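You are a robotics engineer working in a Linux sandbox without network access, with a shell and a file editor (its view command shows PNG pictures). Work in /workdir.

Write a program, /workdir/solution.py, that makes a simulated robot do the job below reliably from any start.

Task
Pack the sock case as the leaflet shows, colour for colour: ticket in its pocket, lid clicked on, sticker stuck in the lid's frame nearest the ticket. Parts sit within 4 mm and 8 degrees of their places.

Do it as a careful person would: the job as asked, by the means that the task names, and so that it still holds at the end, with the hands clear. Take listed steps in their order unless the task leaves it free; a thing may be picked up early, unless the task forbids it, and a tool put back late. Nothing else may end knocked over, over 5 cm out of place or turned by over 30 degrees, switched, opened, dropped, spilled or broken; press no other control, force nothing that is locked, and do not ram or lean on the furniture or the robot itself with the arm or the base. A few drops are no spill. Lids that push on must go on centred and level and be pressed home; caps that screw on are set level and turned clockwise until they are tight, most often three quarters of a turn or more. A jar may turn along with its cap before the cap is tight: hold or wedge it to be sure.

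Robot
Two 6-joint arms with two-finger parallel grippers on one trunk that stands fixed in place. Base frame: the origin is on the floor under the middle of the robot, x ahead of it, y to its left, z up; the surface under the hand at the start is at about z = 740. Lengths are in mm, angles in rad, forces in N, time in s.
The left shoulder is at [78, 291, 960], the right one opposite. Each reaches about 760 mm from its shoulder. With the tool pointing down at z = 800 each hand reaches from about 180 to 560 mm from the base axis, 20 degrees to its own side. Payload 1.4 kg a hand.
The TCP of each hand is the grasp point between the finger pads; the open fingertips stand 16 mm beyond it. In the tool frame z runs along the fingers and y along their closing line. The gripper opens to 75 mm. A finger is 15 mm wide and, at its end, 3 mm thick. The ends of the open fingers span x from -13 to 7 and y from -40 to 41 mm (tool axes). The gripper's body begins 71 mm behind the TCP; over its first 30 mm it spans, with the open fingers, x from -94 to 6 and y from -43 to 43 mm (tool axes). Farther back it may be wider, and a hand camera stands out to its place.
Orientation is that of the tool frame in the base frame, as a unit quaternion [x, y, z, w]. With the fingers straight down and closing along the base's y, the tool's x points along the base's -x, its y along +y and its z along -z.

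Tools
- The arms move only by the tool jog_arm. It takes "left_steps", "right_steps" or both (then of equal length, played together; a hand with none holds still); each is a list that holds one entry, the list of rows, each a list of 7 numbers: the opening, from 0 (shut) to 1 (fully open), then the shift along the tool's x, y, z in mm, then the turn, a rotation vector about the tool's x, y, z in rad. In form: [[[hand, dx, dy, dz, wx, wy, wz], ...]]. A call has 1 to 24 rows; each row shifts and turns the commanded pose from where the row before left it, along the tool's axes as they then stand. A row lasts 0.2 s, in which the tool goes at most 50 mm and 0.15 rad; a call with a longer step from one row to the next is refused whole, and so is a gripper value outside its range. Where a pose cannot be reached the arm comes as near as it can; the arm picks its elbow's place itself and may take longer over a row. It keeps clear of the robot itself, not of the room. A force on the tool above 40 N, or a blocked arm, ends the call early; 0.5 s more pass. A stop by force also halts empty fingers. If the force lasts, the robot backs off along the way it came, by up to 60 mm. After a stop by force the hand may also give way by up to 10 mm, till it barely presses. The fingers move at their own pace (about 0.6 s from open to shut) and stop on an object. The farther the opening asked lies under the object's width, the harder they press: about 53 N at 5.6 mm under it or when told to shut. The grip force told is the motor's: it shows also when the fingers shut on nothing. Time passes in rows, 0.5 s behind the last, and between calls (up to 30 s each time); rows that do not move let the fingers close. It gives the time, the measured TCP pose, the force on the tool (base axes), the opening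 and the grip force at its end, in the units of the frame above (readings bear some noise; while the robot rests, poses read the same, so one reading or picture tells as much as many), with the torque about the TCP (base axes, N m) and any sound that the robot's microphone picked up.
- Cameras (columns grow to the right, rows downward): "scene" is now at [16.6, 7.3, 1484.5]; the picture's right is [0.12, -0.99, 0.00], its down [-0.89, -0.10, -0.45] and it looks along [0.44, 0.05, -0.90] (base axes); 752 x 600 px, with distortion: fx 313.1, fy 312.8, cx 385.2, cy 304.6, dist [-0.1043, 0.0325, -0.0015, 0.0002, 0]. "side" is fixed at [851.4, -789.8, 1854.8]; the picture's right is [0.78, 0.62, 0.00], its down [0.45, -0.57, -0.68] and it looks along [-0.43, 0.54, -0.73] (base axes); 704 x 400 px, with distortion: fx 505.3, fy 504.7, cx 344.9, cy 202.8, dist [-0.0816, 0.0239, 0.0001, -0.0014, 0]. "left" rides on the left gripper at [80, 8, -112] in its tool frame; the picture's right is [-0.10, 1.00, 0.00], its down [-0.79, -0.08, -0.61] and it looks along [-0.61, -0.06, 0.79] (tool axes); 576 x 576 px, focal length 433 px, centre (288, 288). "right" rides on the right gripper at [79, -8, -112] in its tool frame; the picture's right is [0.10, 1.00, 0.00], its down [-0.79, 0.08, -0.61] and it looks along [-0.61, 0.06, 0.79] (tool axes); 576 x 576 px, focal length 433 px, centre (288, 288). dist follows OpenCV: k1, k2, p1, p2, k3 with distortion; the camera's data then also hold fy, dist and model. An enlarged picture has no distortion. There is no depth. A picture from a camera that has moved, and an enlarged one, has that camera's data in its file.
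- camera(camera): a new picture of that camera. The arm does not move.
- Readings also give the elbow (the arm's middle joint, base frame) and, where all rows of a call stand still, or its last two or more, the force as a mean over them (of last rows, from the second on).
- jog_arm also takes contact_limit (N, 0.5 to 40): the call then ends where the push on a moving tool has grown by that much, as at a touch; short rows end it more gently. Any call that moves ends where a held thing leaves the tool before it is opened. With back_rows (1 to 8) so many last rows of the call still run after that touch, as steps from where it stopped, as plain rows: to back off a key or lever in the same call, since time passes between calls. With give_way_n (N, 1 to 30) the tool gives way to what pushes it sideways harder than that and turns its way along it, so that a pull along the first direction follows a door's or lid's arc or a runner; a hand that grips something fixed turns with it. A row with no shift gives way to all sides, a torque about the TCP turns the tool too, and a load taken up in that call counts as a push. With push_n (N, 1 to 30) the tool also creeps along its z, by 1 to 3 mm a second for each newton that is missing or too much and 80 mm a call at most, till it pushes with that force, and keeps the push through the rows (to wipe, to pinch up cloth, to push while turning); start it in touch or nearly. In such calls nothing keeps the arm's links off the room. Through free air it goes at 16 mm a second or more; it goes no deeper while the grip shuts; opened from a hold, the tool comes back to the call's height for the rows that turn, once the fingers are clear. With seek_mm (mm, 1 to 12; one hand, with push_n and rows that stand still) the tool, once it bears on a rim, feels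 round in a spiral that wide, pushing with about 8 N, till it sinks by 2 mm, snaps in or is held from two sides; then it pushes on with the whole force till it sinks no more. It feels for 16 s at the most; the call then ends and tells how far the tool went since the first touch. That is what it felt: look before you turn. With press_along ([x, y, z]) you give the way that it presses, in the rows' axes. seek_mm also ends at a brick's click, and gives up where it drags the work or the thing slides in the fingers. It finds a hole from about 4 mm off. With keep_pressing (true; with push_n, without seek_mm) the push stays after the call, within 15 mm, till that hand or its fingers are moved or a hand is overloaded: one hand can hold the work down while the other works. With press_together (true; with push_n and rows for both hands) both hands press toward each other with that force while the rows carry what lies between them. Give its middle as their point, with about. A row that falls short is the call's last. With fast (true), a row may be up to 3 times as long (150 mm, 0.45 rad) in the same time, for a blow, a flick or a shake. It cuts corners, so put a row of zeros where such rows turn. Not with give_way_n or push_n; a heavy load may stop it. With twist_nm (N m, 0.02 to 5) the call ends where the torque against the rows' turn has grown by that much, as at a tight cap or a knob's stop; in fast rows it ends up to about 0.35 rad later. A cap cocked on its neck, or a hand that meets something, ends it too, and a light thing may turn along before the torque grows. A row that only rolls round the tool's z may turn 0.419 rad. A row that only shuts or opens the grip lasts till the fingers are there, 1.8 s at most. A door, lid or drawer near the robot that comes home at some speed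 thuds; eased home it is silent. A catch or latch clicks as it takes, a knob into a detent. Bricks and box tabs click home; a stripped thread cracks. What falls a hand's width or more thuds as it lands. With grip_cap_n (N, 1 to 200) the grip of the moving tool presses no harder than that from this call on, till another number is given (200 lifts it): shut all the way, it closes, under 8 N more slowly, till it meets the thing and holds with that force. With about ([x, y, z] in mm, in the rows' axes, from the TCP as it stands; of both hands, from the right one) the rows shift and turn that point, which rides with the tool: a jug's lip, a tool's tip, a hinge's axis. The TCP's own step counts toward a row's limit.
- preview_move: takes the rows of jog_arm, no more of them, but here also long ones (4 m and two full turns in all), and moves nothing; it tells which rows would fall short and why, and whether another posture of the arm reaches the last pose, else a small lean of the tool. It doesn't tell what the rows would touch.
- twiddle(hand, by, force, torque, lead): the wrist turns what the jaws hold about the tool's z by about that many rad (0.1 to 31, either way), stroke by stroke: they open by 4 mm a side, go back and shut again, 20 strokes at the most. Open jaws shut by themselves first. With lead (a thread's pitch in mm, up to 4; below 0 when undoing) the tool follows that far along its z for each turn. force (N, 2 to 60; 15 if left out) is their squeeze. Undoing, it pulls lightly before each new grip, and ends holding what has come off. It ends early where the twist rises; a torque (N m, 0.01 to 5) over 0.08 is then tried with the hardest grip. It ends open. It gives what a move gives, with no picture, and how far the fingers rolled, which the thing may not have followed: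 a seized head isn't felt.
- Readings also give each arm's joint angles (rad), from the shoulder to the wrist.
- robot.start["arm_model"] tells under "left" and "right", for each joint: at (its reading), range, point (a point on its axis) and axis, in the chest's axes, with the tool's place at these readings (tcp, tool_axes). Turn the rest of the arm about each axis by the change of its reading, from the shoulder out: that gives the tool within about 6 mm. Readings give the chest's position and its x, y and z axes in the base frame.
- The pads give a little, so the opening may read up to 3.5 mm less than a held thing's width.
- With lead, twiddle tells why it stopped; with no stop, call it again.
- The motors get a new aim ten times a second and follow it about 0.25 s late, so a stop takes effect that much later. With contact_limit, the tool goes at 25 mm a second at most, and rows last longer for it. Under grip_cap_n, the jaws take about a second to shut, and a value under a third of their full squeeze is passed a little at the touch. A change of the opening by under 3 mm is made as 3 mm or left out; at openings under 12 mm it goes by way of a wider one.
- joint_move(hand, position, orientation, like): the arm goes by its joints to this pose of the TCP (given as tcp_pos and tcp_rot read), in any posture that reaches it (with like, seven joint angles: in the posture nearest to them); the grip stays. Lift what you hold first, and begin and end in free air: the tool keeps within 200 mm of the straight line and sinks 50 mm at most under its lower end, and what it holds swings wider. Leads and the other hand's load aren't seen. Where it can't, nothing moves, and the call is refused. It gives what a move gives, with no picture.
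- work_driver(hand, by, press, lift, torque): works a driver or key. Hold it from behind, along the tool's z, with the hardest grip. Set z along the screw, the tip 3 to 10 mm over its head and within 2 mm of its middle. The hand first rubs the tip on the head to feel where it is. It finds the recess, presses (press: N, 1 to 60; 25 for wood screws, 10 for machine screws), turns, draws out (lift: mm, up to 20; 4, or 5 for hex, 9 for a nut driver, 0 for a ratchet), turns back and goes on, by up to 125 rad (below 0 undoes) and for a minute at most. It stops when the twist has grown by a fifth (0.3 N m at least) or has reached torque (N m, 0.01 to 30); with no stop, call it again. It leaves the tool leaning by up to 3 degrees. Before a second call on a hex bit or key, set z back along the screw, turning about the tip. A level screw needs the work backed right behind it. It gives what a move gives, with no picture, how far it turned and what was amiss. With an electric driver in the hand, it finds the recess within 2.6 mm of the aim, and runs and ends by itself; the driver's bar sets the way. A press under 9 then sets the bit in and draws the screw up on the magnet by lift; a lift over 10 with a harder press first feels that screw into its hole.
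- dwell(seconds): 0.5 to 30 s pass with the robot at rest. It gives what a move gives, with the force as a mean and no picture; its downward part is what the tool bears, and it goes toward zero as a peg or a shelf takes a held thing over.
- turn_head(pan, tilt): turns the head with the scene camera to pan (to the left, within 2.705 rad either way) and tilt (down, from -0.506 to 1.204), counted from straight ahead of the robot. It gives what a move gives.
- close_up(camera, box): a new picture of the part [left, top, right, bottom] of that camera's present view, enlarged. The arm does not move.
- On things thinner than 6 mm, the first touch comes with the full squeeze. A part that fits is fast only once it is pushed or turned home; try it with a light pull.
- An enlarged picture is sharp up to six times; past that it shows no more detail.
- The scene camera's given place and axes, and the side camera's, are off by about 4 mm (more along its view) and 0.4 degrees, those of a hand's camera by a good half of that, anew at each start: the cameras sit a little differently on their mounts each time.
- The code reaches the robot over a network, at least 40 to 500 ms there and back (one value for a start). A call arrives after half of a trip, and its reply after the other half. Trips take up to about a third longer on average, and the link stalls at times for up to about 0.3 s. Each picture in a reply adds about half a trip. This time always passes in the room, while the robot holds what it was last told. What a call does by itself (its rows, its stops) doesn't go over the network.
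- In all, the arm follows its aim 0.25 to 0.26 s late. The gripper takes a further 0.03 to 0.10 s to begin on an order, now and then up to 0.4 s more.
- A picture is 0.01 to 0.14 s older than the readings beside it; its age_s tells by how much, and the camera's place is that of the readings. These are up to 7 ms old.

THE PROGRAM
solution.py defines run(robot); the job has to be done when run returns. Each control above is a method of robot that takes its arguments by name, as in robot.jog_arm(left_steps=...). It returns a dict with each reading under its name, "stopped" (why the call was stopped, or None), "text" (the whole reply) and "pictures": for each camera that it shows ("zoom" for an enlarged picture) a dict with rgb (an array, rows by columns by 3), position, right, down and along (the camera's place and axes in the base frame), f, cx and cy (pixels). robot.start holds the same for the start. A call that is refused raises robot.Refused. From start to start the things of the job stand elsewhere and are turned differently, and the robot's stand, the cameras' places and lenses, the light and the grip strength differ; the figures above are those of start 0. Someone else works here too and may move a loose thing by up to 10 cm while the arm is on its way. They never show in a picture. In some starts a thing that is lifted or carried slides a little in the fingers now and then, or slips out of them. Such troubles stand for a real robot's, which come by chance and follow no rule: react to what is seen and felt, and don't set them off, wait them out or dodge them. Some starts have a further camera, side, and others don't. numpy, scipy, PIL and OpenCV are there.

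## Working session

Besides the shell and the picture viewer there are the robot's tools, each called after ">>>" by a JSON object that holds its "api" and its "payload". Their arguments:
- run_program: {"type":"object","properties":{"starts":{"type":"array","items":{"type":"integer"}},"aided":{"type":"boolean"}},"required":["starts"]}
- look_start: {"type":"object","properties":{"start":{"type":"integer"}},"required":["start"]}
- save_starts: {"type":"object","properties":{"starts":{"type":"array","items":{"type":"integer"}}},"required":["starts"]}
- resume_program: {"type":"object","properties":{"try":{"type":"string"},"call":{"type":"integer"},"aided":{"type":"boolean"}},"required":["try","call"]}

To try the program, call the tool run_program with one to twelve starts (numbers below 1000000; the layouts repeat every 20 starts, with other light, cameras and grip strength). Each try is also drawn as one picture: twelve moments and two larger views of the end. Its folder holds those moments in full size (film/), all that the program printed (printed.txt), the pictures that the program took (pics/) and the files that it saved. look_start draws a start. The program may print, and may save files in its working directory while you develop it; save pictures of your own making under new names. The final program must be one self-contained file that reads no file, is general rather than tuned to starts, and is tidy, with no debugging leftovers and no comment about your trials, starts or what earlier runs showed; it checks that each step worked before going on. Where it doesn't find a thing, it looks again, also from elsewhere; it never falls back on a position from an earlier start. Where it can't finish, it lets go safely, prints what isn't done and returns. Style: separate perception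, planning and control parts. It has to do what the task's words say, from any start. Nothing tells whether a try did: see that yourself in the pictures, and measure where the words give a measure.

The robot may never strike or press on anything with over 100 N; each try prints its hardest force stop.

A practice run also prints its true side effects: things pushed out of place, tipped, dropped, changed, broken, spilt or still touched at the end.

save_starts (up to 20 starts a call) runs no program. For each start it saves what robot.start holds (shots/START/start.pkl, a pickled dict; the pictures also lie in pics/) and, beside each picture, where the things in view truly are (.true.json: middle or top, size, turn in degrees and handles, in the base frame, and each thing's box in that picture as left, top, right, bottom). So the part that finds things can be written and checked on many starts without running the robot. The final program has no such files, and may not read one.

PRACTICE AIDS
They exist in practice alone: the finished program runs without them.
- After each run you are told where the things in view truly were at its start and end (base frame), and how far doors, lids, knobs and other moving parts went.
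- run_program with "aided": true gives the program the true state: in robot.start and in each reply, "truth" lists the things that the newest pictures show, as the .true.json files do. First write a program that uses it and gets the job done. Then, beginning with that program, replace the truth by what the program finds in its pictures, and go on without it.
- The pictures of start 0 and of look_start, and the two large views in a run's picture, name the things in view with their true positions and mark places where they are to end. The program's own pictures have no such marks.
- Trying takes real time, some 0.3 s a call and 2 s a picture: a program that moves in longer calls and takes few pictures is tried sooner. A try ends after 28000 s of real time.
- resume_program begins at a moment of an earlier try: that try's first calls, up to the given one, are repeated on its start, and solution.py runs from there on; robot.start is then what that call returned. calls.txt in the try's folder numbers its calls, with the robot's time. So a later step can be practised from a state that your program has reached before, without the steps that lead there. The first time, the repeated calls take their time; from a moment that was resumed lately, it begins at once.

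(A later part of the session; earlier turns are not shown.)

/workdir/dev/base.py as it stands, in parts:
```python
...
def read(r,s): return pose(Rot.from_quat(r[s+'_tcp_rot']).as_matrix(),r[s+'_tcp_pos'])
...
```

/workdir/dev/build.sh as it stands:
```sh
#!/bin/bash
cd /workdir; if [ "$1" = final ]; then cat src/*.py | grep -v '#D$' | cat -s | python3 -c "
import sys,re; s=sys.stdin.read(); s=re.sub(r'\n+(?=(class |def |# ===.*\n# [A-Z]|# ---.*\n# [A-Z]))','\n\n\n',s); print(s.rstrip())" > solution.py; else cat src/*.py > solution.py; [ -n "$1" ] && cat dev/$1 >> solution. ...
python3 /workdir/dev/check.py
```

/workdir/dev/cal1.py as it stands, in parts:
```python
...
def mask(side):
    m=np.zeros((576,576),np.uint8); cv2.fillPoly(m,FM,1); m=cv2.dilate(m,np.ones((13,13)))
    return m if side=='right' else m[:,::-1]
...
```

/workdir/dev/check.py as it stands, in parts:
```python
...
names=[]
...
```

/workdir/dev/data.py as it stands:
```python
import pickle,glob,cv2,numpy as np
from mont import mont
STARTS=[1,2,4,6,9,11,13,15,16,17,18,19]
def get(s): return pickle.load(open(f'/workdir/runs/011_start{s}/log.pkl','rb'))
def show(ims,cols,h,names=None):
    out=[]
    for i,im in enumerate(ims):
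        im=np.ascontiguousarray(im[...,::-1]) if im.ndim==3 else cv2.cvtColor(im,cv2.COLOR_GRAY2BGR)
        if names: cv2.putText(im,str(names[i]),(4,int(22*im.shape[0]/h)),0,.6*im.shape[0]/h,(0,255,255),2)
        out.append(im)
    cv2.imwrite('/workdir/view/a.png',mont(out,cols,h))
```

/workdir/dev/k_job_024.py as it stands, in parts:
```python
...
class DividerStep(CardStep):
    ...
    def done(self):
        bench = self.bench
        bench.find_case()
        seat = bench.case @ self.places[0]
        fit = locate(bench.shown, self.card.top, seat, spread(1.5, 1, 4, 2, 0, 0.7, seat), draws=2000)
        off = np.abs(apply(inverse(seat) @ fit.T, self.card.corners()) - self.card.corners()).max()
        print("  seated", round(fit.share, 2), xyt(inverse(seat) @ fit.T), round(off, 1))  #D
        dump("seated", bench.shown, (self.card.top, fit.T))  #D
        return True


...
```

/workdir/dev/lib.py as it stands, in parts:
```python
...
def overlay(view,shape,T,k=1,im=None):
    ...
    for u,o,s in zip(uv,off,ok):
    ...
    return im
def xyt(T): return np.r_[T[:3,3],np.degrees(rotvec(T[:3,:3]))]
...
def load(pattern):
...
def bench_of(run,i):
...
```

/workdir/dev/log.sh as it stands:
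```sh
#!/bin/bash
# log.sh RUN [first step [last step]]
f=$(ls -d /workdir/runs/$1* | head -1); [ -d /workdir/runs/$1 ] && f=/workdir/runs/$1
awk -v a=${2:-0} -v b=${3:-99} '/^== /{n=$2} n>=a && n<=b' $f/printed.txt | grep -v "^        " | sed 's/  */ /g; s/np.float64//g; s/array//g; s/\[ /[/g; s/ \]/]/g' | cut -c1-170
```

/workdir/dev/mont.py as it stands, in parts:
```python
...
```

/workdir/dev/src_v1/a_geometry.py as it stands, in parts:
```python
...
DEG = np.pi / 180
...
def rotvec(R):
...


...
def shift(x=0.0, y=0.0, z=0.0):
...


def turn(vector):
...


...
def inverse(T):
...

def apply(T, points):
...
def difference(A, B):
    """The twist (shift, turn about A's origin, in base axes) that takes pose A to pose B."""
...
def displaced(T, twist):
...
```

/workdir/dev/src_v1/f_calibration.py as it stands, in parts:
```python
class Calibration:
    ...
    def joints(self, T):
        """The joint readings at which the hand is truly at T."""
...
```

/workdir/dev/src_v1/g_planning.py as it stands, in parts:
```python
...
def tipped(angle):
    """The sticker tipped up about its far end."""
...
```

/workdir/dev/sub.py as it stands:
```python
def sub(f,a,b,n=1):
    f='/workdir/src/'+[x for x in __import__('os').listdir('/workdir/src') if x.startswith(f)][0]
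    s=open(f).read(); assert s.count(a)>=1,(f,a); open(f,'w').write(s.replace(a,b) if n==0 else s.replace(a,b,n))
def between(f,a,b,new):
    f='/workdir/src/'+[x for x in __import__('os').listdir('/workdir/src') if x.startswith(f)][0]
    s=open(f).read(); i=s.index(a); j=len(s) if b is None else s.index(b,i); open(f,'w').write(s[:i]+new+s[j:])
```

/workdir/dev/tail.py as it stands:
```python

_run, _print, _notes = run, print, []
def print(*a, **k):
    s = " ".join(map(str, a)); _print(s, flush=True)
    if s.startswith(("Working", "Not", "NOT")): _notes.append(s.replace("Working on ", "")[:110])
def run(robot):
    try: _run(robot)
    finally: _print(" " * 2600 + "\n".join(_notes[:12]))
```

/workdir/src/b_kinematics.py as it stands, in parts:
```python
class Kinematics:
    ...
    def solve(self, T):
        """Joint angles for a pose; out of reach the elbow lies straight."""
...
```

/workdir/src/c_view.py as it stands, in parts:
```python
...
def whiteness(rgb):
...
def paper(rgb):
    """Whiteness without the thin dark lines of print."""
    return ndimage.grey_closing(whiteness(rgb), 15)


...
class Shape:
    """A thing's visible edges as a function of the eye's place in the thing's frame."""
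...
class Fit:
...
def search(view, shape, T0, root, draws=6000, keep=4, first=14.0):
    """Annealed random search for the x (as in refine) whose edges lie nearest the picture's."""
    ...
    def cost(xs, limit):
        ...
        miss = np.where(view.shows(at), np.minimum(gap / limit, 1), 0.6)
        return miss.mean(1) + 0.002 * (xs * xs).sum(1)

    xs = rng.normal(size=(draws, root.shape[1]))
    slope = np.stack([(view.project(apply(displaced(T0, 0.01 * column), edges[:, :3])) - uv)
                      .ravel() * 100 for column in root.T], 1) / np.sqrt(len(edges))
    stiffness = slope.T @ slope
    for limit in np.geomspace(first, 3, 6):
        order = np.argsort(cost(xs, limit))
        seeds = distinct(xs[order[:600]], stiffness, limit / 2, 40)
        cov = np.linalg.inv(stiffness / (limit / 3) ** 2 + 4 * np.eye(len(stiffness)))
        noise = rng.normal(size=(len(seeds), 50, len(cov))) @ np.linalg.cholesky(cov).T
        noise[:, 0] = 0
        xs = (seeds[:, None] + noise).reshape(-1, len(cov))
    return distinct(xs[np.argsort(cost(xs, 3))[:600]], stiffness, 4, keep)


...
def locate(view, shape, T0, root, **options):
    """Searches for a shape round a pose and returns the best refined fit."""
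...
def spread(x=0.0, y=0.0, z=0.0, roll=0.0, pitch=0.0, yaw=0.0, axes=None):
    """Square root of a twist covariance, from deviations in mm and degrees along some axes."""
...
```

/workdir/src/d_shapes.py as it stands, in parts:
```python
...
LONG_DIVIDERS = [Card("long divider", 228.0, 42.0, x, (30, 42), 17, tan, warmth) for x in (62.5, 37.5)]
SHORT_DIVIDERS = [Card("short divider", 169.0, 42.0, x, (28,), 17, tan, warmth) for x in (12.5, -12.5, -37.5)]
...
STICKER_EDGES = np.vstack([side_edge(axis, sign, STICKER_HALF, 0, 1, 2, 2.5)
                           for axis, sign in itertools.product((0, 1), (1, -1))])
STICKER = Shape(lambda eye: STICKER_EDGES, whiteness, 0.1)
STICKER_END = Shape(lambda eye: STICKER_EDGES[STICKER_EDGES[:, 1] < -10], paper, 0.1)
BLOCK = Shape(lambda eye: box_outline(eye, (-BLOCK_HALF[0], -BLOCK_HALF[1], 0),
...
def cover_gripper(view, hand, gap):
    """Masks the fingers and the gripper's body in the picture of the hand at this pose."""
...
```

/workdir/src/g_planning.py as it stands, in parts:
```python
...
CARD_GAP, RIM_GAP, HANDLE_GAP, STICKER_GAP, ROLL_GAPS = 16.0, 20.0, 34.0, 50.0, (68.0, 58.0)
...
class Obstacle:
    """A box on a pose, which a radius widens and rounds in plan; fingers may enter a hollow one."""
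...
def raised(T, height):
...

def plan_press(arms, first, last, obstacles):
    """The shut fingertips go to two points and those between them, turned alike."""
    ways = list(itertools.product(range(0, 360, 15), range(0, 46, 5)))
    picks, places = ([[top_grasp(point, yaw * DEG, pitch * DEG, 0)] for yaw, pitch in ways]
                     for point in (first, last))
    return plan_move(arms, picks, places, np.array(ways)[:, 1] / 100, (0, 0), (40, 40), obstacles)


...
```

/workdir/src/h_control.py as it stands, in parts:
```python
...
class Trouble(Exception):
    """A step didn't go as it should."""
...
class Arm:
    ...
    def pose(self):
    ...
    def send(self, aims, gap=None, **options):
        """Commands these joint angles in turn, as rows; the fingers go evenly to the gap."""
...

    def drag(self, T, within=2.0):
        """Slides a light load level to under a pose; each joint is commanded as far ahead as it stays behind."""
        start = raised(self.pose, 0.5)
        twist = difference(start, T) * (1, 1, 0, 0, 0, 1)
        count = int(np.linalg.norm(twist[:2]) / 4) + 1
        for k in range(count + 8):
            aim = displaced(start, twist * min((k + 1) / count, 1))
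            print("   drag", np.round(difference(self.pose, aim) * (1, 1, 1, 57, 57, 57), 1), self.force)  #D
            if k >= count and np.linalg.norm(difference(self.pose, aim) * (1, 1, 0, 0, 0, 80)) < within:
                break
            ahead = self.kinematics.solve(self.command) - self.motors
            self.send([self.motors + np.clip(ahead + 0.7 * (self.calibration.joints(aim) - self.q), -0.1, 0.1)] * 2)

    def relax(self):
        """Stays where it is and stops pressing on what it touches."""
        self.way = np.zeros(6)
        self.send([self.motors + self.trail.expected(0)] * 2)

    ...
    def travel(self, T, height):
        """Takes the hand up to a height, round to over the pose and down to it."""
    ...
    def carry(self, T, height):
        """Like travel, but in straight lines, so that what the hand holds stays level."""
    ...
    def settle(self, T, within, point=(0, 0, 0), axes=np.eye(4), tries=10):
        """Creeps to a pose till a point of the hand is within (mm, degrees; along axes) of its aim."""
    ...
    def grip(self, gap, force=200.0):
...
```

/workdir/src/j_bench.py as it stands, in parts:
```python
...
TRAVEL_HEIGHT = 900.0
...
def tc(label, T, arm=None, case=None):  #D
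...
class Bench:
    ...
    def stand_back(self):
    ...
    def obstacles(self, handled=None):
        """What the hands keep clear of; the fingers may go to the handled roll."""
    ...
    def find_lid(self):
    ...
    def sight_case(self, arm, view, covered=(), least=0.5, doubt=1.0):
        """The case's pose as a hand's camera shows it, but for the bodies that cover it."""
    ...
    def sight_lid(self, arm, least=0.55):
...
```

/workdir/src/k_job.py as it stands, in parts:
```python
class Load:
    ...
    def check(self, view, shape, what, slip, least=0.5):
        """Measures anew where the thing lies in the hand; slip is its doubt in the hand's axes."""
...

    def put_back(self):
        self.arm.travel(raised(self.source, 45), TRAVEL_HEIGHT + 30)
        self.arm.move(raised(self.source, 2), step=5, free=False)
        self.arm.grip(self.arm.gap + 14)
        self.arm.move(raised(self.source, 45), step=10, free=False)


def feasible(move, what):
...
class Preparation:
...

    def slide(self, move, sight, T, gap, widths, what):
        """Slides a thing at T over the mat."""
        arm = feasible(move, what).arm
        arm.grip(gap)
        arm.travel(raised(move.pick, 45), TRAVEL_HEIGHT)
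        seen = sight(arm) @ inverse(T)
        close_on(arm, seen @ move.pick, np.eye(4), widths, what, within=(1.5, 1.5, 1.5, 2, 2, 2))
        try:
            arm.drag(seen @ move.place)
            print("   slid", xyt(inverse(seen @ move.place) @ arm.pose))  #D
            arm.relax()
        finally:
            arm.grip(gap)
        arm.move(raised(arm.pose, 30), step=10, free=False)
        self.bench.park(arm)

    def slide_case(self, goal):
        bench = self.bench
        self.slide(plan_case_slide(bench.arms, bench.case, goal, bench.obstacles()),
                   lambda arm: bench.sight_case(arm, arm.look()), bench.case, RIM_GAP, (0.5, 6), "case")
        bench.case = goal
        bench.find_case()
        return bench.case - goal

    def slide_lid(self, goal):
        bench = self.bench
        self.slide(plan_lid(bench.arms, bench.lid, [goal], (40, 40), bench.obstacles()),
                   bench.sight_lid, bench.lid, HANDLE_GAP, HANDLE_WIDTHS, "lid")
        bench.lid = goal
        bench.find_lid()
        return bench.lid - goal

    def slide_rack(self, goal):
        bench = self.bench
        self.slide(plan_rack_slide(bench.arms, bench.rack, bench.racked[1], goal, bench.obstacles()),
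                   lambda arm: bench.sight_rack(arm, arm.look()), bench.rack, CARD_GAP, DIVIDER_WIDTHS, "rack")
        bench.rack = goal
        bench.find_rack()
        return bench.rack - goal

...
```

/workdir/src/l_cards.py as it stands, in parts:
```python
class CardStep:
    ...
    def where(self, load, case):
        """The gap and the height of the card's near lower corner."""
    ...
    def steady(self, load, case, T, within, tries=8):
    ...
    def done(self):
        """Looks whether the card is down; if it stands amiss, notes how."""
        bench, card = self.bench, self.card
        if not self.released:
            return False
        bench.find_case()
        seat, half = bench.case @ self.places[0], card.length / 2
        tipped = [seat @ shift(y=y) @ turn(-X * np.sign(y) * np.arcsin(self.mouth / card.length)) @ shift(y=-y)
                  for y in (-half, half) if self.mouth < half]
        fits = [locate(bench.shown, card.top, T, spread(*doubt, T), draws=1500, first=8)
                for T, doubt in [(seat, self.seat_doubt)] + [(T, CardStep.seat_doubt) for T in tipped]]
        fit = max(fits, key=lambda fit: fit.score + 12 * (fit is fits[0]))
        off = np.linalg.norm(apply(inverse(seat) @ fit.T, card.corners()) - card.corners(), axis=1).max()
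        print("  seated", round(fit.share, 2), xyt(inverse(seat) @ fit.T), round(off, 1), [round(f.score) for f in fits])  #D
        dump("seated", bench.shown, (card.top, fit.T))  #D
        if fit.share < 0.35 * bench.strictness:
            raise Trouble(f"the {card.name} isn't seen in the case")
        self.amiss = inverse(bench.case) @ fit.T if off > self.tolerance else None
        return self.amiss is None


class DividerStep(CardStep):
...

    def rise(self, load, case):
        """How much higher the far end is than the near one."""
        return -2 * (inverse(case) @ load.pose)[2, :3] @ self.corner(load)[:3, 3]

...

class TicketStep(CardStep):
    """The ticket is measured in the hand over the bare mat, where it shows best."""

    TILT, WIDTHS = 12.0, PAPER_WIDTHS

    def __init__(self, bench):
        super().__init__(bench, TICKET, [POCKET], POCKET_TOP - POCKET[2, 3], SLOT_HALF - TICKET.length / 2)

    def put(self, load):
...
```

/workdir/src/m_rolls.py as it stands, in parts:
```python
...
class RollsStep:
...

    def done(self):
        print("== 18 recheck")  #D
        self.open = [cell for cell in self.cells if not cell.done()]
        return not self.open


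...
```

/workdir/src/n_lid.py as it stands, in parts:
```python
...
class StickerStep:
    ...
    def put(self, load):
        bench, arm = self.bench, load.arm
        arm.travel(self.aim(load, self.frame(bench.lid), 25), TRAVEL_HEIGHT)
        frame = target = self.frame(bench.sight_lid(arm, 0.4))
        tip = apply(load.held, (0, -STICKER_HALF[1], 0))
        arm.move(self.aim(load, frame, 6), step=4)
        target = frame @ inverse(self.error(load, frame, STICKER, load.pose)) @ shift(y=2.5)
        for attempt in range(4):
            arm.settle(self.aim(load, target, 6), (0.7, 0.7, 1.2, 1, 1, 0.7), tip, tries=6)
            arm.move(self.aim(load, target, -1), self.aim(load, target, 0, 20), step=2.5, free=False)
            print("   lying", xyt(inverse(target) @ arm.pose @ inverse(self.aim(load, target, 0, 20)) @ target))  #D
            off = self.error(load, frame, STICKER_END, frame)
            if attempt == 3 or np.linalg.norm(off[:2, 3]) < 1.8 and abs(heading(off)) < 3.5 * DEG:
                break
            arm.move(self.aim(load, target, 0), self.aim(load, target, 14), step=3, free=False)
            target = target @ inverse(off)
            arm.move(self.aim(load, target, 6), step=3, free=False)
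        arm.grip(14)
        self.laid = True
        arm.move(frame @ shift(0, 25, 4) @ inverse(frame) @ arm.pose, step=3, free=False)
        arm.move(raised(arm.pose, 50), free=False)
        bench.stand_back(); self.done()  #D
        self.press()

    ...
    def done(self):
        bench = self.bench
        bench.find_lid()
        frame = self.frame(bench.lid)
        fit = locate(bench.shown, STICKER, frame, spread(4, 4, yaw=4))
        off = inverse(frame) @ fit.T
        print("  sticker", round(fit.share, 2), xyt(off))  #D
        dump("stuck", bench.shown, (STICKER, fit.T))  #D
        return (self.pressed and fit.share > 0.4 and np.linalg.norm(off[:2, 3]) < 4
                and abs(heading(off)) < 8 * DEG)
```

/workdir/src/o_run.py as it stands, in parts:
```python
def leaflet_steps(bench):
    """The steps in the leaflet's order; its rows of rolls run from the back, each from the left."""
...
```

```bash
cd /workdir && dev/log.sh 032_start51 1 1 | head -120
```

```text
== 1 the long divider in its place 523.6
 find case [407. 90.4 749. 0. 0. -0.1] 1.0
 find rack [260.8 -210.5 749. 0. 0. -0.3] 0.83
 plan long divider right 1.0 pitch 10
 sight rack 0.49 189 [-5.6 0.9 -1.3 0.7 0.2 0.1]
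 racked 0.64 85 [0. 0.7 0.1 -0.1 -0.7 -0.1]
 settle 0 [0.3 0.2 0.1 0.1 -0.1 0.1]
 settle 0 [-0.4 -0.1 -0.3 0.1 0.1 0.]
 gap 1.0 [-0.2 -0.6 -0.1 0.1 0.1 -0.2]
 held 0.8 33 [-0.7 1.5 0.3 0.1 0.8 0.1] | 0.85 39 [-0.8 1.5 -0.1 -0.2 1. 0.2]
 sight case 0.84 142 [-1.6 1. -1.9 0.2 0.1 -0.1]
 settle 1 [-0.7 0.6 1.4 0.1 -0. -0.2]
 settle 0 [-0.6 0.3 -3.7 -0.1 0.2 0.1]
 at [0.6 3.7 42.7] [5.6 -0.2 -0.1] [-1.5 -1.7 1.7]
 at [0.7 1.9 40.8] [6.4 -0.3 0.3] [4.3 5. -0.1]
 at [4.6 1.9 44.] [1.1 -0.9 0.1] [-7. -5.8 -0.2]
 sight case 0.81 114 [-1.8 0.2 -2.2 0. 0. -0.1]
 at [2.7 2.6 42.6] [1.1 -0.8 0.1] [-7. -5.8 -0.2]
 settle 5 [-2.1 -1.5 -0.2 -0.7 0.6 0.1]
 at [2.1 3.2 29.4] [0.8 -0.6 -0.1] [0.4 -3.3 5.7]
 at [1.5 2.4 16.5] [0.5 -0.6 -0.4] [-1.2 -2.3 13.]
 at [-3. -3.4 19.5] [-1.4 0.4 0.8] [-0.7 -2.2 2.2]
 at [-2.8 -3. 14.6] [-1.2 0.3 0.6] [0.5 1.3 12.9]
 settle 5 [-2.6 -3. -3.2 0. 0.1 -0.1]
 at [4.1 4.9 23.3] [0.4 -0.8 0.4] [-4.6 -4. 1.4]
 at [3.2 9.5 4.1] [2.7 0.2 0.1] [-0.2 -1.6 8.1]
 find case [396.2 80.6 749. 0. 0. 0.3] 0.95
 seated 0.61 [2.6 -5.6 38.4 13.2 0.5 -0.2] 66.1 [-68, 25, -48]
 find case [396.2 80.6 749. 0. 0. 0.3] 0.96
 seated 0.61 [2.6 -5.6 38.4 13.2 0.5 -0.2] 66.1 [-70, 25, -48]
 find case [396.2 80.6 749. 0. 0. 0.3] 0.96
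 plan long divider left 1.0 pitch 8
 sight case 0.87 129 [-0.4 1.2 1.7 0. 0.5 -0.2]
 racked 0.58 18 [6.5 0.4 0. -0. 1.1 -1.7]
 settle 0 [-0.5 2.1 0.1 0.4 0.1 0.1]
 settle 2 [-0.5 0. -0.3 0.4 0.2 -0.5]
 gap 0.0 [-0.2 0.7 -0.4 -0.3 -0.5 -0.5]
Working on the long divider in its place: the fingers missed the long divider
 find case [396.2 80.6 749. 0. 0. 0.3] 0.96
 seated 0.61 [2.6 -5.6 38.4 13.2 0.5 -0.2] 66.1 [-87, 25, -48]
 find case [396.2 80.6 749. 0. 0. 0.3] 0.97
 plan long divider left 1.0 pitch 8
 sight case 0.89 132 [0.2 1. 1.8 -0. 0.4 -0.2]
 racked 0.81 17 [6.4 0.3 0. 0. 1. -1.8]
 settle 0 [0.5 0.7 -0.5 -0.1 -0.2 0.1]
 settle 2 [0.5 -0.9 0.2 -0.1 -0.1 -0.]
 gap 0.0 [1.1 0.3 -0.2 -0. 0.2 0.3]
Working on the long divider in its place: the fingers missed the long divider
 find case [396.2 80.6 749. 0. 0. 0.3] 0.96
 seated 0.61 [2.6 -5.6 38.4 13.2 0.5 -0.2] 66.1 [-76, 25, -48]
 find case [396.2 80.6 749. 0. 0. 0.3] 0.96
 plan long divider left 1.0 pitch 8
 sight case 0.88 129 [0. 0.9 1.7 -0. 0.4 -0.2]
 racked 0.81 17 [6.2 0.3 0.1 0. 1. -1.8]
 settle 0 [-0.1 -2. -0.3 -0.1 -0.1 -0.]
 settle 1 [0.3 0.8 -1.1 -0.3 0. -0.]
 gap 0.0 [-0.4 -0.4 -1.3 0.1 0.3 -0.1]
Working on the long divider in its place: the fingers missed the long divider
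 find case [396.2 80.6 749. 0. 0. 0.3] 0.97
 seated 0.61 [2.6 -5.6 38.4 13.2 0.5 -0.2] 66.1 [-65, 25, -48]
 find case [396.2 80.6 749. 0. 0. 0.3] 0.95
 plan long divider left 1.0 pitch 8
 sight case 0.87 129 [-0.4 1.2 1.6 0. 0.5 -0.2]
 racked 0.81 17 [6.3 0.3 0.1 0. 1. -1.8]
 settle 0 [1.1 0.4 0.3 0.2 -0. 0.4]
 settle 1 [-0.4 -0.7 0.5 0. -0.1 -0.2]
 gap 0.0 [0.8 -0.3 1.9 0.1 0. -0.2]
Working on the long divider in its place: the fingers missed the long divider
 find case [396.2 80.6 749. 0. 0. 0.3] 0.96
 seated 0.61 [2.6 -5.6 38.4 13.2 0.5 -0.2] 66.1 [-74, 25, -48]
 find case [396.2 80.6 749. 0. 0. 0.3] 0.97
 plan long divider left 1.0 pitch 8
 sight case 0.9 133 [-0. 1.2 1.5 -0. 0.4 -0.2]
 racked 0.86 18 [6.4 0.4 0. -0. 1. -1.8]
 settle 0 [0.7 1.5 0.4 -0. -0.1 0.]
 settle 3 [0.2 -0.7 0.2 -0.1 -0.5 -0.]
 gap 0.0 [0.9 -0.6 0.5 0.6 0.1 -0.]
Working on the long divider in its place: the fingers missed the long divider
 find case [396.2 80.6 749. 0. 0. 0.3] 0.97
 seated 0.61 [2.6 -5.6 38.4 13.2 0.5 -0.2] 66.1 [-81, 25, -48]
 find case [396.2 80.6 749. 0. 0. 0.3] 0.96
 plan long divider left 1.0 pitch 8
 sight case 0.87 129 [-0. 1. 1.5 0. 0.4 -0.2]
 racked 0.86 18 [6.3 0.3 0.1 0. 1.1 -1.7]
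 settle 0 [-0.3 0. -0.4 0. -0.1 -0.1]
 settle 1 [-0. -0.2 0.7 0. -0.1 0.1]
 gap 0.0 [1. -2.1 1.7 0.7 0.2 0.2]
Working on the long divider in its place: the fingers missed the long divider
 find case [396.2 80.6 749. 0. 0. 0.3] 0.97
 seated 0.61 [2.6 -5.6 38.4 13.2 0.5 -0.2] 66.1 [-88, 25, -55]
 find case [396.2 80.6 749. 0. 0. 0.3] 0.97
 plan long divider left 1.0 pitch 8
 sight case 0.88 130 [-0. 1.3 1.7 0. 0.4 -0.2]
 racked 0.86 18 [6.3 0.4 0. 0. 1. -1.8]
 settle 0 [-0.3 -0.2 -0.1 -0.1 -0.2 -0.1]
 settle 1 [-0.6 0.2 0.3 0.5 -0. 0.1]
 gap 0.0 [-0.5 1.1 0.8 -0.1 -0.5 0.1]
Working on the long divider in its place: the fingers missed the long divider
 find case [396.2 80.6 749. 0. 0. 0.3] 0.97
 seated 0.61 [2.6 -5.6 38.4 13.2 0.5 -0.2] 66.1 [-74, 27, -48]
 find case [396.2 80.6 749. 0. 0. 0.3] 0.96
 plan long divider left 1.0 pitch 8
 sight case 0.87 127 [-0.4 1.3 1.8 0. 0.5 -0.2]
 racked 0.86 18 [6.4 0.2 0.1 0. 1.1 -1.7]
 settle 0 [0.3 0.2 0.9 0.1 0.2 -0.]
 settle 2 [-0.2 0.4 0.4 0.1 -0.2 0.1]
 gap 0.0 [-0. 0.2 1.5 0.2 -0.1 0.]
Working on the long divider in its place: the fingers missed the long divider
 find case [396.2 80.6 749. 0. 0. 0.3] 0.97
 seated 0.61 [2.6 -5.6 38.4 13.2 0.5 -0.2] 66.1 [-74, 25, -49]
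 find case [396.2 80.6 749. 0. 0. 0.3] 0.97
 plan long divider left 1.0 pitch 8
 sight case 0.88 129 [-0.5 1.2 1.9 0. 0.5 -0.2]
 racked 0.86 18 [6.4 0.4 0. -0. 1. -1.8]
 settle 0 [1.3 -0.6 0.2 0. -0.2 0.]
 settle 1 [-0.1 0.4 -0.8 -0.3 -0.1 0.]
 gap 0.0 [-0.2 -0.5 -0.2 0.2 0.4 0.1]
Working on the long divider in its place: the fingers missed the long divider
Not done: the long divider in its place; the long divider in its place; the short divider in its place; the short divider in its place; the short divider in its place; th
the things found and within reach: the rack hasn't slid all the way
```

```bash
cd /workdir && ls runs/032_start51 | grep png | sed -n '72,100p' | tr '\n' ' '
```

```text
d072_lid.png d073_sticker's block.png d074_rack.png d075_rack.png d076_case.png d077_rack.png d078_rack.png d079_racked.png d080_held.png d081_case.png d082_case.png d083_case.png d084_seated.png d085_case.png d086_seated.png d087_case.png d088_case.png d089_racked.png d090_case.png d091_seated.png d092_case.png d093_case.png d094_racked.png d095_case.png d096_seated.png d097_case.png d098_case.png d099_racked.png d100_case.png 
```

```bash
cd /workdir && python3 dev/mont.py 032_start51 3 560 'd080*png' 'd081*png' 'd082*png' 'd084*png' 'd088*png' 'd089*png'
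```

```text
(no output)
```

View /workdir/view/a.png

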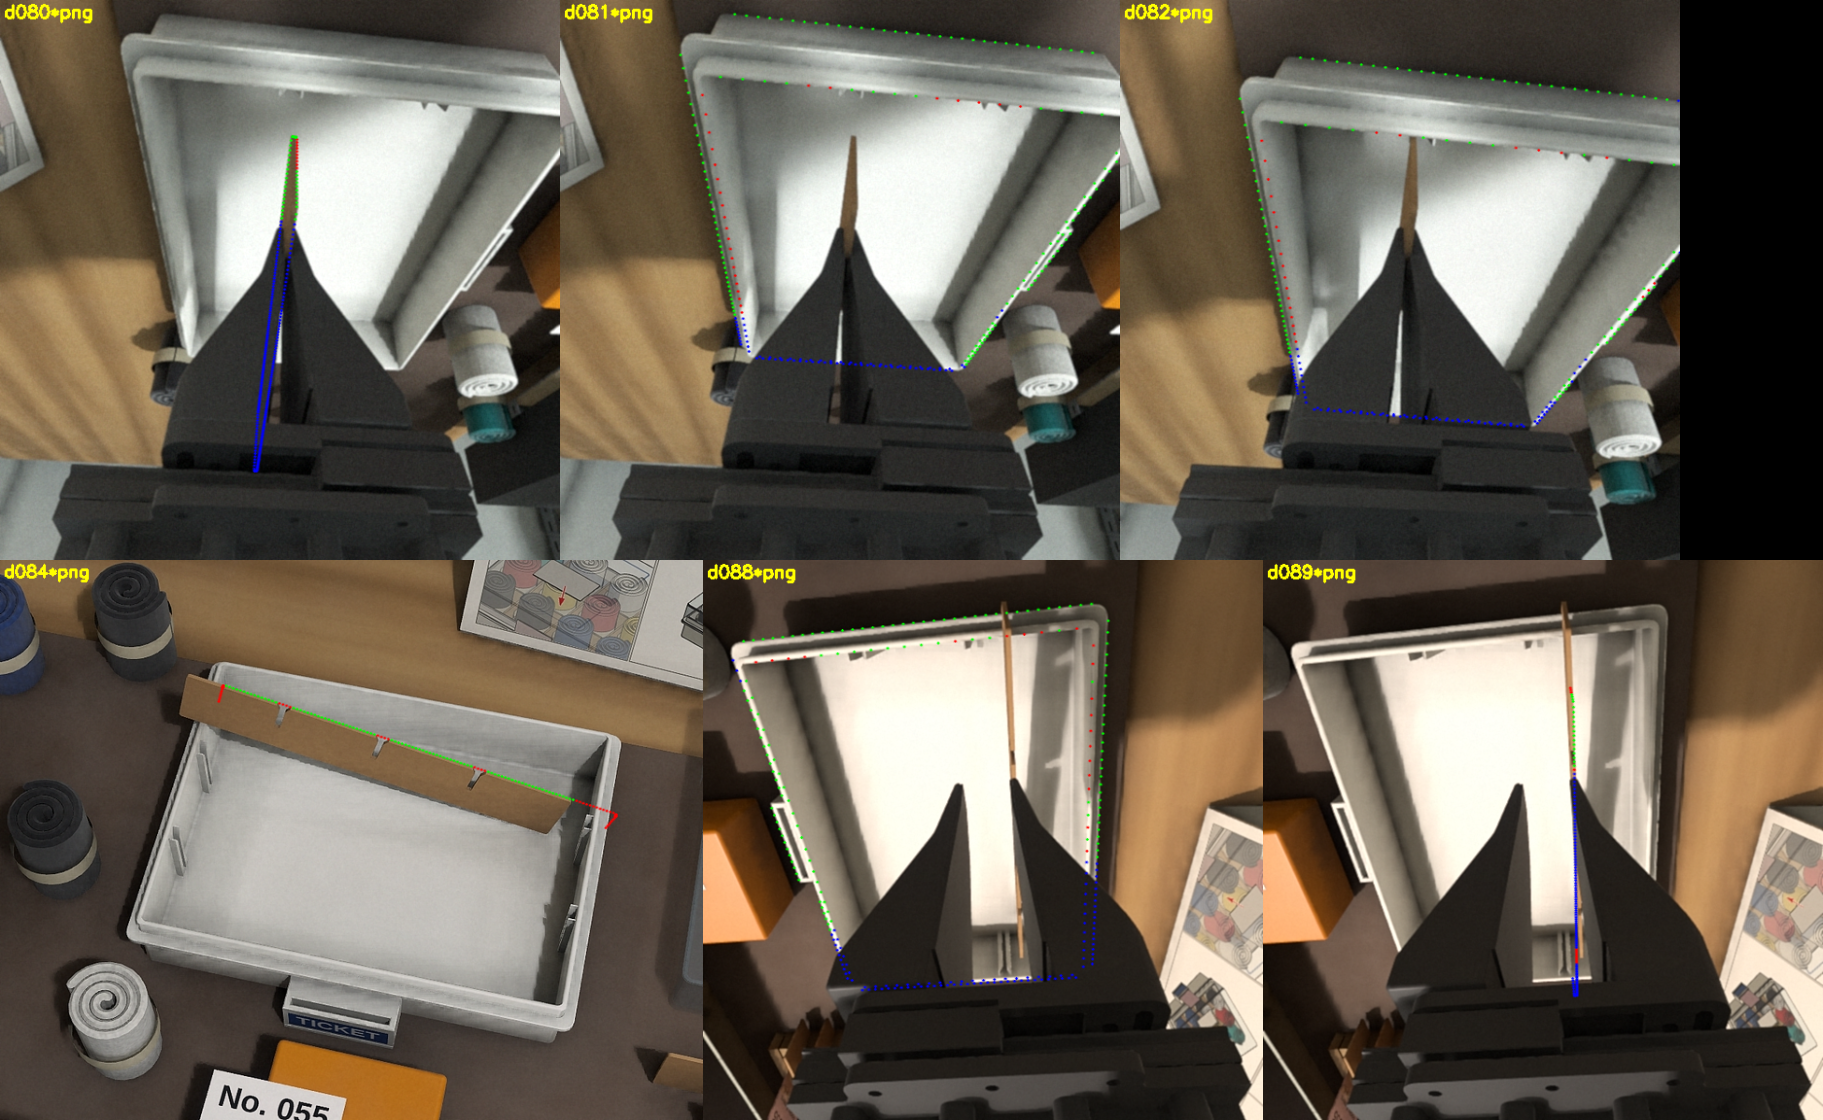

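```bash
cd /workdir && cat > /tmp/s.py <<'E'
import re,glob,numpy as np
for d in sorted(glob.glob('/workdir/runs/032_*')):
    t=open(d+'/printed.txt').read()
    for sec in re.split(r'\n== ',t):
        if 'divider in its' not in sec.split('\n')[0]: continue
        L=228 if 'long' in sec.split('\n')[0] else 169
        out=[]; arm=re.search(r'plan \w+ divider (\w)',sec).group(1)
        for l in sec.split('\n'):
            m=re.match(r'\s+at \[(.*?)\] \[(.*?)\]',l)
            if m:
                a,b=(np.array(x.split(),float) for x in m.groups())
                out.append(f"{a[0]:.0f},{a[1]:.1f},{a[2]:.0f},{abs(b[0])*L/57.3:.0f}")
            elif 'sight case' in l and out: out.append('L')
            elif 'Working' in l: out.append('W')
        if L==228: print(d[-2:],sec[:2],arm,' '.join(out[:14]))
E
python3 /tmp/s.py
```

```text
22 1  r -0,3.8,40,24 -1,0.5,38,23 1,-0.2,37,2 L 1,2.4,37,2 -0,0.9,30,0 -0,0.9,0,0
22 2  r -1,4.8,40,22 -0,-0.7,39,22 -1,-1.1,36,0 L -1,1.4,36,0 -1,1.3,24,1 -0,2.1,1,2
24 1  r 0,5.0,40,23 2,3.9,39,26 1,3.5,39,4 L -1,2.4,37,4 1,3.3,24,2 1,3.2,1,2
24 2  r 0,4.4,40,23 3,3.5,38,25 1,3.2,38,5 L -0,2.1,37,5 2,4.1,26,3 3,3.2,-0,2
26 1  r -1,3.5,41,21 -2,0.2,38,24 -2,-0.2,38,2 L -0,1.6,37,2 -2,2.2,26,0 -2,3.0,1,0
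26 2  r -0,4.5,38,20 2,3.3,39,24 2,3.5,38,6 L 3,5.5,38,6 -1,3.7,34,4 -3,2.1,24,2 -3,2.3,5,2 L L -1,3.0,46,22 -1,4.1,38,27 0,3.4,36,4 L
33 1  r 0,4.4,40,22 1,4.6,37,25 1,3.9,39,5 L 0,2.5,38,5 1,3.3,25,2 1,3.2,2,3
33 2  r -0,4.5,44,23 2,2.9,38,25 2,2.9,38,4 L -0,2.3,37,4 1,3.0,28,2 1,2.7,1,2
49 1  r 1,4.6,38,20 0,3.9,38,27 0,3.9,41,8 -0,4.4,42,22 -1,2.6,42,27 -0,2.7,41,8 -0,4.6,39,23 0,2.7,36,27 -0,2.5,40,8 W L -1,4.7,42,23 -2,2.7,42,24 -1,3.5,43,6
49 2  r -1,3.1,37,21 -1,1.0,38,25 -2,0.8,39,3 L 1,2.1,38,3 -2,1.9,23,0 -2,1.9,1,0
51 1  r 1,3.7,43,22 1,1.9,41,25 5,1.9,44,4 L 3,2.6,43,4 2,3.2,29,3 2,2.4,16,2 -3,-3.4,20,6 -3,-3.0,15,5 4,4.9,23,2 3,9.5,4,11 L W L
55 1  r 0,4.0,39,22 0,2.7,38,25 -1,3.1,41,7 0,3.8,42,23 -1,-2.3,42,24 -1,-1.4,40,4 L 1,1.5,36,4 -1,1.1,25,0 -0,1.1,1,2
55 2  r 0,3.9,39,21 -2,0.1,40,23 -1,-0.0,37,3 L -0,1.1,37,2 -0,0.1,22,0 -1,0.9,2,2
56 1  r 1,4.7,41,24 -2,0.2,38,24 -3,2.4,50,10 -0,2.7,41,22 -1,-0.2,41,22 -1,-0.1,40,4 L 0,-0.3,39,4 -1,0.5,23,0 -2,-0.1,5,2
56 2  r -1,3.3,40,21 -1,1.8,38,24 -0,1.2,37,3 L 0,0.7,36,3 -2,2.2,27,2 -2,2.0,2,2
58 1  r 1,4.7,43,25 -2,1.4,40,25 -2,1.5,38,4 L 0,2.8,39,5 -1,0.2,24,0 -1,2.2,2,1
58 2  r 0,5.1,43,23 -1,0.9,38,24 -0,0.6,39,2 L 1,2.5,39,3 -1,2.6,26,3 -2,2.8,1,1
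59 1  r 0,3.6,39,22 -1,1.2,39,21 0,0.6,38,2 L -1,1.5,37,2 -1,2.0,24,1 -1,1.6,1,0
59 2  r 0,4.2,39,22 -1,1.4,36,24 0,0.6,36,4 L -1,1.4,36,4 -2,2.0,24,1 -1,2.7,1,0
```

```bash
cd /workdir && cat > /tmp/t.py <<'E'
import sys; sys.path.insert(0,'/workdir/dev')
from lib import *
for s in (22,24,26,33,49,51,55,56,58,59):
    run=f'032_start{s}'; b=bench_of(run,1)
    fs=sorted(glob.glob(f'/workdir/runs/{run}/d*.pkl')); names=[f.split('_')[-1][:-4] for f in fs]; out=[]; n=0
    for i,f in enumerate(fs):
        if names[i:i+3]==['held','case','case']:
            v,T=load(f[len('/workdir/runs/'):-4]); v2,_=load(fs[i+2][len('/workdir/runs/'):-4])
            if np.linalg.norm(v2.eye-v.eye)>60: continue
            card=LONG_DIVIDERS[0] if abs(T[0,0])>.5 else SHORT_DIVIDERS[0]
            arm=b.right if np.linalg.norm(v.reported[:3,3]-(v.T)[:3,3])<1e9 else None
            arm=min(b.arms,key=lambda a: abs((inverse(v.T@inverse(a.mount))@T)[1,3]))
            hand=v2.T@inverse(arm.mount); T2=v2.T@inverse(v.T)@T
            v2.mask[:]=0; cover_gripper(v2,hand,1.0)
            pad=apply(hand,(0,0,8))
            root=carry(T2[:3,3]-pad)@spread(0.2,0.2,0.2,3,0.1,0.1,axes=T2)
            fit=locate(v2,card.top,T2,root,draws=500,first=8)
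            end=np.sign((inverse(T2)@hand)[1,3])
            out.append(f"{'L' if card.length>200 else 's'}{arm.side[0]} {-end*xyt(inverse(T2)@fit.T)[3]:.1f}({fit.share:.2f})")
    print(s,' '.join(out))
E
python3 /tmp/t.py
```

```text
22 Lr -0.4(0.67) Lr 0.5(1.00) sr 0.2(0.89) sr 0.3(1.00) sr 0.0(0.00)
24 Lr -0.1(1.00) Lr 0.2(1.00) sr 0.0(0.00) sr 0.1(0.75) sr -0.1(1.00)
26 Lr 0.1(1.00) Lr 0.0(1.00) Ll 0.4(1.00) sr 0.1(0.80) sr 0.1(0.80) sr 0.2(0.82)
33 Lr 0.0(1.00) Lr 0.1(1.00) sl -0.0(0.00) sr -0.0(0.00) sr -0.0(0.00)
49 Lr 0.1(1.00) Lr 0.2(1.00) Lr 0.6(1.00) sr 0.2(0.80) sr 0.3(0.80) sr 0.2(0.89)
51 Lr 0.4(1.00)
55 Lr 0.3(1.00) Lr 0.4(1.00) sr 0.0(0.70) sr 0.2(1.00) sr 0.1(0.89)
56 Lr -0.1(1.00) Lr -0.3(1.00) sr 0.2(0.67) sr -0.0(0.80) sr 0.3(0.80)
58 Lr 0.0(1.00) Lr -0.1(1.00) sl -0.1(1.00) sr 0.0(0.00) sr 0.0(0.33)
59 Lr -0.0(1.00) Lr -0.3(1.00) sr 0.1(0.71) sr 0.1(0.89) sr 0.3(0.89)
```

```bash
cd /workdir && cat > /tmp/e.py <<'E'
import sys; sys.path.insert(0,'/workdir/dev')
from sub import *
# --- sticker feature
sub('c_','''    """Whiteness without the thin dark lines of print."""
    return ndimage.grey_closing(whiteness(rgb), 15)''','''    """Whiteness as a share of the picture's whitest, without the thin dark lines of print."""
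    return ndimage.grey_closing(rgb.min(-1), 9) / np.percentile(rgb.min(-1), 99.5)''')
sub('d_','''STICKER_END = Shape(lambda eye: STICKER_EDGES[STICKER_EDGES[:, 1] < -10], paper, 0.1)''',
'''STICKER_END = Shape(lambda eye: STICKER_EDGES[STICKER_EDGES[:, 1] < -10], paper, 0.12)
STUCK_STICKER = Shape(STICKER.edges, paper, 0.12)''')
# --- memory
sub('c_','''        order = np.argsort(cost(xs, limit))
''','''        order = np.argsort(np.concatenate([cost(xs[k:k + 2000], limit) for k in range(0, len(xs), 2000)]))
''')
# --- drag
between('h_','    def drag(','    def relax(','''    def drag(self, T, lift, within=2.0):
        """Slides a light load to under a pose, a little lifted so that the hand doesn't lean on it.

        Each joint is commanded as far ahead as it stays behind.
        """
        start = raised(self.pose, lift)
        twist = difference(start, T) * (1, 1, 0, 0, 0, 1)
        count = int(np.linalg.norm(twist[:2]) / 4) + 1
        self.move(start, step=2, free=False)
        for k in range(count + 8):
            aim = displaced(start, twist * min((k + 1) / count, 1))
            print("   drag", np.round(difference(self.pose, aim) * (1, 1, 1, 57, 57, 57), 1), self.force)  #D
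            if k >= count and np.linalg.norm(difference(self.pose, aim) * (1, 1, 0, 0, 0, 80)) < within:
                break
            ahead = self.kinematics.solve(self.command) - self.motors
            ahead += 0.7 * (self.calibration.joints(aim) - self.q)
            self.send([self.motors + np.clip(ahead, -0.14, 0.14)] * 2)
        self.relax()
        self.move(raised(self.pose, start[2, 3] - lift - self.pose[2, 3]), step=2, free=False)

''')
sub('k_','def slide(self, move, sight, T, gap, widths, what):','def slide(self, move, sight, T, gap, widths, lift, what):')
sub('k_','''            arm.drag(seen @ move.place)
            print("   slid", xyt(inverse(seen @ move.place) @ arm.pose))  #D
            arm.relax()
''','''            arm.drag(seen @ move.place, lift)
            print("   slid", xyt(inverse(seen @ move.place) @ arm.pose))  #D
''')
sub('k_','(0.5, 6), "case")','(0.5, 6), 1.5, "case")')
sub('k_','HANDLE_WIDTHS, "lid")','HANDLE_WIDTHS, 3.0, "lid")')
sub('k_','DIVIDER_WIDTHS, "rack")','DIVIDER_WIDTHS, 4.5, "rack")')
# --- pivot
sub('k_','''    def put_back(self):''','''    def check_pivot(self, view, shape):
        """Measures by how much a card has turned in its own plane, about the pads."""
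        T, pads = self.pose, apply(self.arm.pose, 8 * Z)
        root = carry(T[:3, 3] - pads) @ spread(0.2, 0.2, 0.2, 3, 0.1, 0.1, T)
        fit = locate(view, shape, T, root, draws=500, first=8)
        turned = inverse(T) @ fit.T
        print("   pivot", round(fit.share, 2), fit.count, xyt(turned)[3])  #D
        if fit.share > 0.6 and abs(rotvec(turned[:3, :3])[0]) > 0.8 * DEG:
            self.held, self.as_taken = self.held @ turned, self.as_taken @ turned

    def put_back(self):''')
# --- amiss fit
between('l_','        seat, half = bench.case @ self.places[0]','        fit = max(fits','''        seat = bench.case @ self.places[0]
        guesses = [(seat, spread(*self.seat_doubt, seat))] + self.tipped(seat)
        fits = [locate(bench.shown, card.top, T, root, draws=2500, first=8) for T, root in guesses]
''')
sub('l_','''    def done(self):
        """Looks whether the card is down''','''    def tipped(self, seat):
        """Poses, with their doubt, in which a card may stand askew."""
        return []

    def done(self):
        """Looks whether the card is down''')
between('l_','    def rise(self','class TicketStep','''    def tipped(self, seat):
        """A divider may stand with one end on the floor and the other over the rim."""
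        half, guesses = self.card.length / 2, []
        for end in (-1, 1):
            foot = seat @ shift(y=end * (half - 10))
            T = foot @ turn(-X * end * np.arcsin(self.mouth / (2 * half - 10))) @ shift(y=-end * half)
            guesses.append((T, carry((T - foot)[:3, 3]) @ spread(4, 8, 0.3, 0.6, 1, 1.5, seat)))
        return guesses

    def heights(self, load, case):
        """How high over the floor the near and the far lower corner are."""
        self.where(load, case)  #D
        corner = self.corner(load)[:3, 3]
        return apply(inverse(case @ load.place) @ load.pose, [corner, -corner])[:, 2]

    def look(self, load):
        """Looks how the card now lies in the hand, and returns the case's pose."""
        view = load.arm.look()
        load.check_pivot(view, self.card.top)
        return self.sight_case(load, view, 2.0)

    def put(self, load):
        bench, arm = self.bench, load.arm
        arm.travel(self.aim(load, bench.case, 4, self.mouth + 16, self.TILT), TRAVEL_HEIGHT + 15)
        view = arm.look()
        load.check(view, self.card.held, self.card.name, (2, 0.5, 1.2, 0.5, 0.9, 0.12), 0.3)
        case = self.sight_case(load, view)
        tc("hover", load.pose, arm, case)  #D
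        for push, depth in ((4, 7), (6, 5), (8, 9)):
            self.enter(load, case, push, depth)
            case = self.look(load)
            if self.heights(load, case).max() < self.mouth - 2 and self.lower(load, case):
                return
            arm.move(self.aim(load, case, 1, self.mouth + 2, self.TILT), step=4, free=False)
            case = self.look(load)
        raise Trouble(f"the {self.card.name} doesn't go down")

    def enter(self, load, case, push, depth):
        """Pushes the near corner against its wall and, still pushing, takes the far end under the rim."""
        arm, mouth = load.arm, self.mouth
        over, inside = (self.aim(load, case, 4, height, self.TILT) for height in (mouth + 5, mouth - depth))
        arm.move(over, step=5, free=False)
        self.steady(load, case, over, (0.8, 1, 1.5, 0.7, 0.7, 0.3))
        arm.move(inside, step=4, free=False)
        self.steady(load, case, inside, (1, 2, 3, 1.5, 1.5, 0.4), 3)
        self.where(load, case)  #D
        arm.move(self.aim(load, case, -push, mouth - depth, self.TILT), step=3, free=False)
        self.where(load, case)  #D
        ends = np.full(2, mouth - 9.0)
        for _ in range(3):
            arm.move(self.aim(load, case, 0.5 - push, ends[0], ends[1] - ends[0]), step=3, free=False)
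            high = self.heights(load, case) - (mouth - 9)
            if high.max() < 4:
                break
            ends -= 0.7 * high

    def lower(self, load, case):
        """Sweeps the card sideways till both ends have found their slots, and seats it."""
        arm, gate = load.arm, self.gate
        gap = min(self.where(load, case)[0], 1.5) + 0.4 * (not self.between_guides)
        for sweep, start in ((1.5, 0), (3.0, 7), (4.5, 0)):
            level_over = self.aim(load, case, gap, gate - start)
            arm.move(level_over, step=4, free=False)
            if not start:
                self.steady(load, case, level_over, (0.7, 3, 5, 1, 1, 0.25), 5)
            arm.move(*[self.aim(load, case, gap - 0.7, gate - max(4 + 2 * k, start),
                                **{"swing": 1.5 * side} if self.between_guides else {"side": side})
                       for k, side in enumerate(sweep * np.array([0, 1, -1, 1, -1, 0]))], step=2, free=False)
            case = self.look(load)
            near, far = self.heights(load, case)
            if far > self.mouth - 4:
                return False
            if near < gate - 7 and far < gate - 3 and self.seat(load, case, gap):
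                return True
        return False


''')
# --- sticker
sub('g_','''def plan_press(''','''def hand_obstacles(T):
    """The body and the shut fingers of a hand at this pose."""
    return [Obstacle(T @ shift(8, 0, -200), (103, 45), 140), Obstacle(T @ shift(-20, 0, -70), (30, 18), 86)]


def plan_press(''')
between('n_','        arm.grip(14)\n','    def done(self):\n        bench = self.bench\n        bench.find_lid()\n        frame','''        self.let_go(arm, frame)
        self.press()

    def let_go(self, arm, frame):
        """The other hand holds the far end down, so that the glue comes off the finger and not off the lid."""
        bench = self.bench
        spot = apply(self.frame(bench.lid), (0, -24, 0))
        move = feasible(plan_press([bench.right], spot, spot, bench.obstacles() + hand_obstacles(arm.pose)),
                        "fingertips onto the sticker")
        helper = move.arm
        helper.grip(0)
        helper.travel(raised(move.pick, 40), TRAVEL_HEIGHT)
        helper.move(raised(move.pick, 12), step=6)
        helper.settle(raised(move.pick, 12), (2, 2, 2, 3, 3, 3), tries=4)
        helper.move(raised(move.pick, -15), step=3, free=False)
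        print("   holding", xyt(inverse(move.pick) @ helper.pose)[:3], helper.force)  #D
        bench.scene.look(self.frame(bench.lid), (120, 200), 150)  #D
        arm.grip(14)
        self.laid = True
        arm.move(frame @ shift(0, 28, 4) @ inverse(frame) @ arm.pose, step=3, free=False)
        arm.move(frame @ shift(0, 30, 50) @ inverse(frame) @ arm.pose, free=False)
        helper.move(raised(move.pick, 40), step=8, free=False)
        helper.grip(CARD_GAP)
        bench.stand_back(); self.done()  #D

    def press(self):
        """Presses the sticker down with the shut fingertips, from its far end to its near one."""
        bench = self.bench
        bench.stand_back()
        frame = self.frame(bench.lid)
        spots = apply(frame, [(9 * (-1) ** k, y, 0) for k, y in enumerate(np.linspace(-30, 30, 9))])
        move = feasible(plan_press(bench.arms, spots[0], spots[-1], bench.obstacles()), "fingertips onto the sticker")
        arm = move.arm
        arm.grip(0)
        arm.travel(raised(move.pick, 40), TRAVEL_HEIGHT)
        seen = bench.sight_lid(arm, 0.3) @ inverse(bench.lid)
        for spot in spots:
            hand = seen @ pose(p=spot - spots[0]) @ move.pick
            arm.move(raised(hand, 9), step=8, free=False)
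            arm.move(raised(hand, -13), step=4, free=False)
            print("   pressed", xyt(inverse(hand) @ arm.pose)[:3], arm.force)  #D
            arm.move(raised(hand, 12), step=8, free=False)
        arm.move(raised(arm.pose, 30), free=False)
        self.pressed = True
        arm.grip(CARD_GAP)

''')
sub('n_','fit = locate(bench.shown, STICKER, frame, spread(4, 4, yaw=4))','fit = locate(bench.shown, STUCK_STICKER, frame, spread(4, 4, yaw=4))')
sub('n_','(STICKER, fit.T))  #D\n        return','(STUCK_STICKER, fit.T))  #D\n        return')
E
python3 /tmp/e.py && dev/build.sh && cat > /tmp/t.py <<'E'
import sys; sys.path.insert(0,'/workdir/dev')
from lib import *
for s in (22,24,26,33,49,51,55,56,58,59):
    run=f'032_start{s}'; b=bench_of(run,1); steps=leaflet_steps(b)[1:6]
    fs=sorted(glob.glob(f'/workdir/runs/{run}/d*.pkl')); names=[f.split('_')[-1][:-4] for f in fs]; out=[]
    for i,f in enumerate(fs):
        if names[i]=='seated' and len(out)<(7 if s!=51 else 1):
            v,T=load(f[len('/workdir/runs/'):-4]); _,case=load(fs[i-1][len('/workdir/runs/'):-4])
            st=min(steps,key=lambda st: np.linalg.norm((case@st.places[0]-T)[:3,3])+50*abs(abs((case@st.places[0])[0,0])-abs(T[0,0])))
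            seat=case@st.places[0]
            if np.linalg.norm((seat-T)[:2,3])>25: continue
            g=[(seat,spread(*st.seat_doubt,seat))]+st.tipped(seat)
            fits=[locate(v,st.card.top,T,r,draws=2500,first=8) for T,r in g]
            out.append(str([round(f.score) for f in fits]))
            if s==51: print(xyt(inverse(seat)@fits[1].T),fits[1].share); cv2.imwrite('/workdir/view/a.png',overlay(v,st.card.held,fits[1].T)[...,::-1])
    print(s,' '.join(out))
E
python3 /tmp/t.py
```

```text
22 [88, 61, 67] [109, 71, 77] [75, 75, 55] [78, 89, 53] [93, 84, 59]
24 [85, 60, 69] [88, 70, 82] [77, 88, 58] [80, 96, 58] [53, 66, 35]
26 [106, 63, 60] [-13, 102, -39] [-13, 102, -44] [106, 70, 69] [82, 97, 66] [77, 83, 67] [83, 85, 61]
33 [107, 47, 68] [114, 55, 75] [82, 85, 49] [82, 87, 50] [81, 89, 55]
49 [-42, 101, -54] [-41, 102, -55] [98, 58, 50] [97, 73, 54] [61, 72, 19] [78, 78, 50] [80, 76, 45]
[14.59 18.82 25.13 12.67  0.67 -0.54] 0.8775510204081632
51 [-66, 106, -50]
55 [106, 77, 59] [112, 95, 78] [65, 79, 49] [76, 92, 55] [90, 84, 54]
56 [111, 69, 71] [108, 72, 68] [71, 80, 55] [60, 67, 43] [77, 81, 66]
58 [109, 57, 70] [108, 56, 76] [76, 80, 50] [74, 85, 44] [72, 82, 51]
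59 [98, 68, 66] [104, 74, 69] [75, 90, 61] [59, 64, 60] [75, 88, 52]
```

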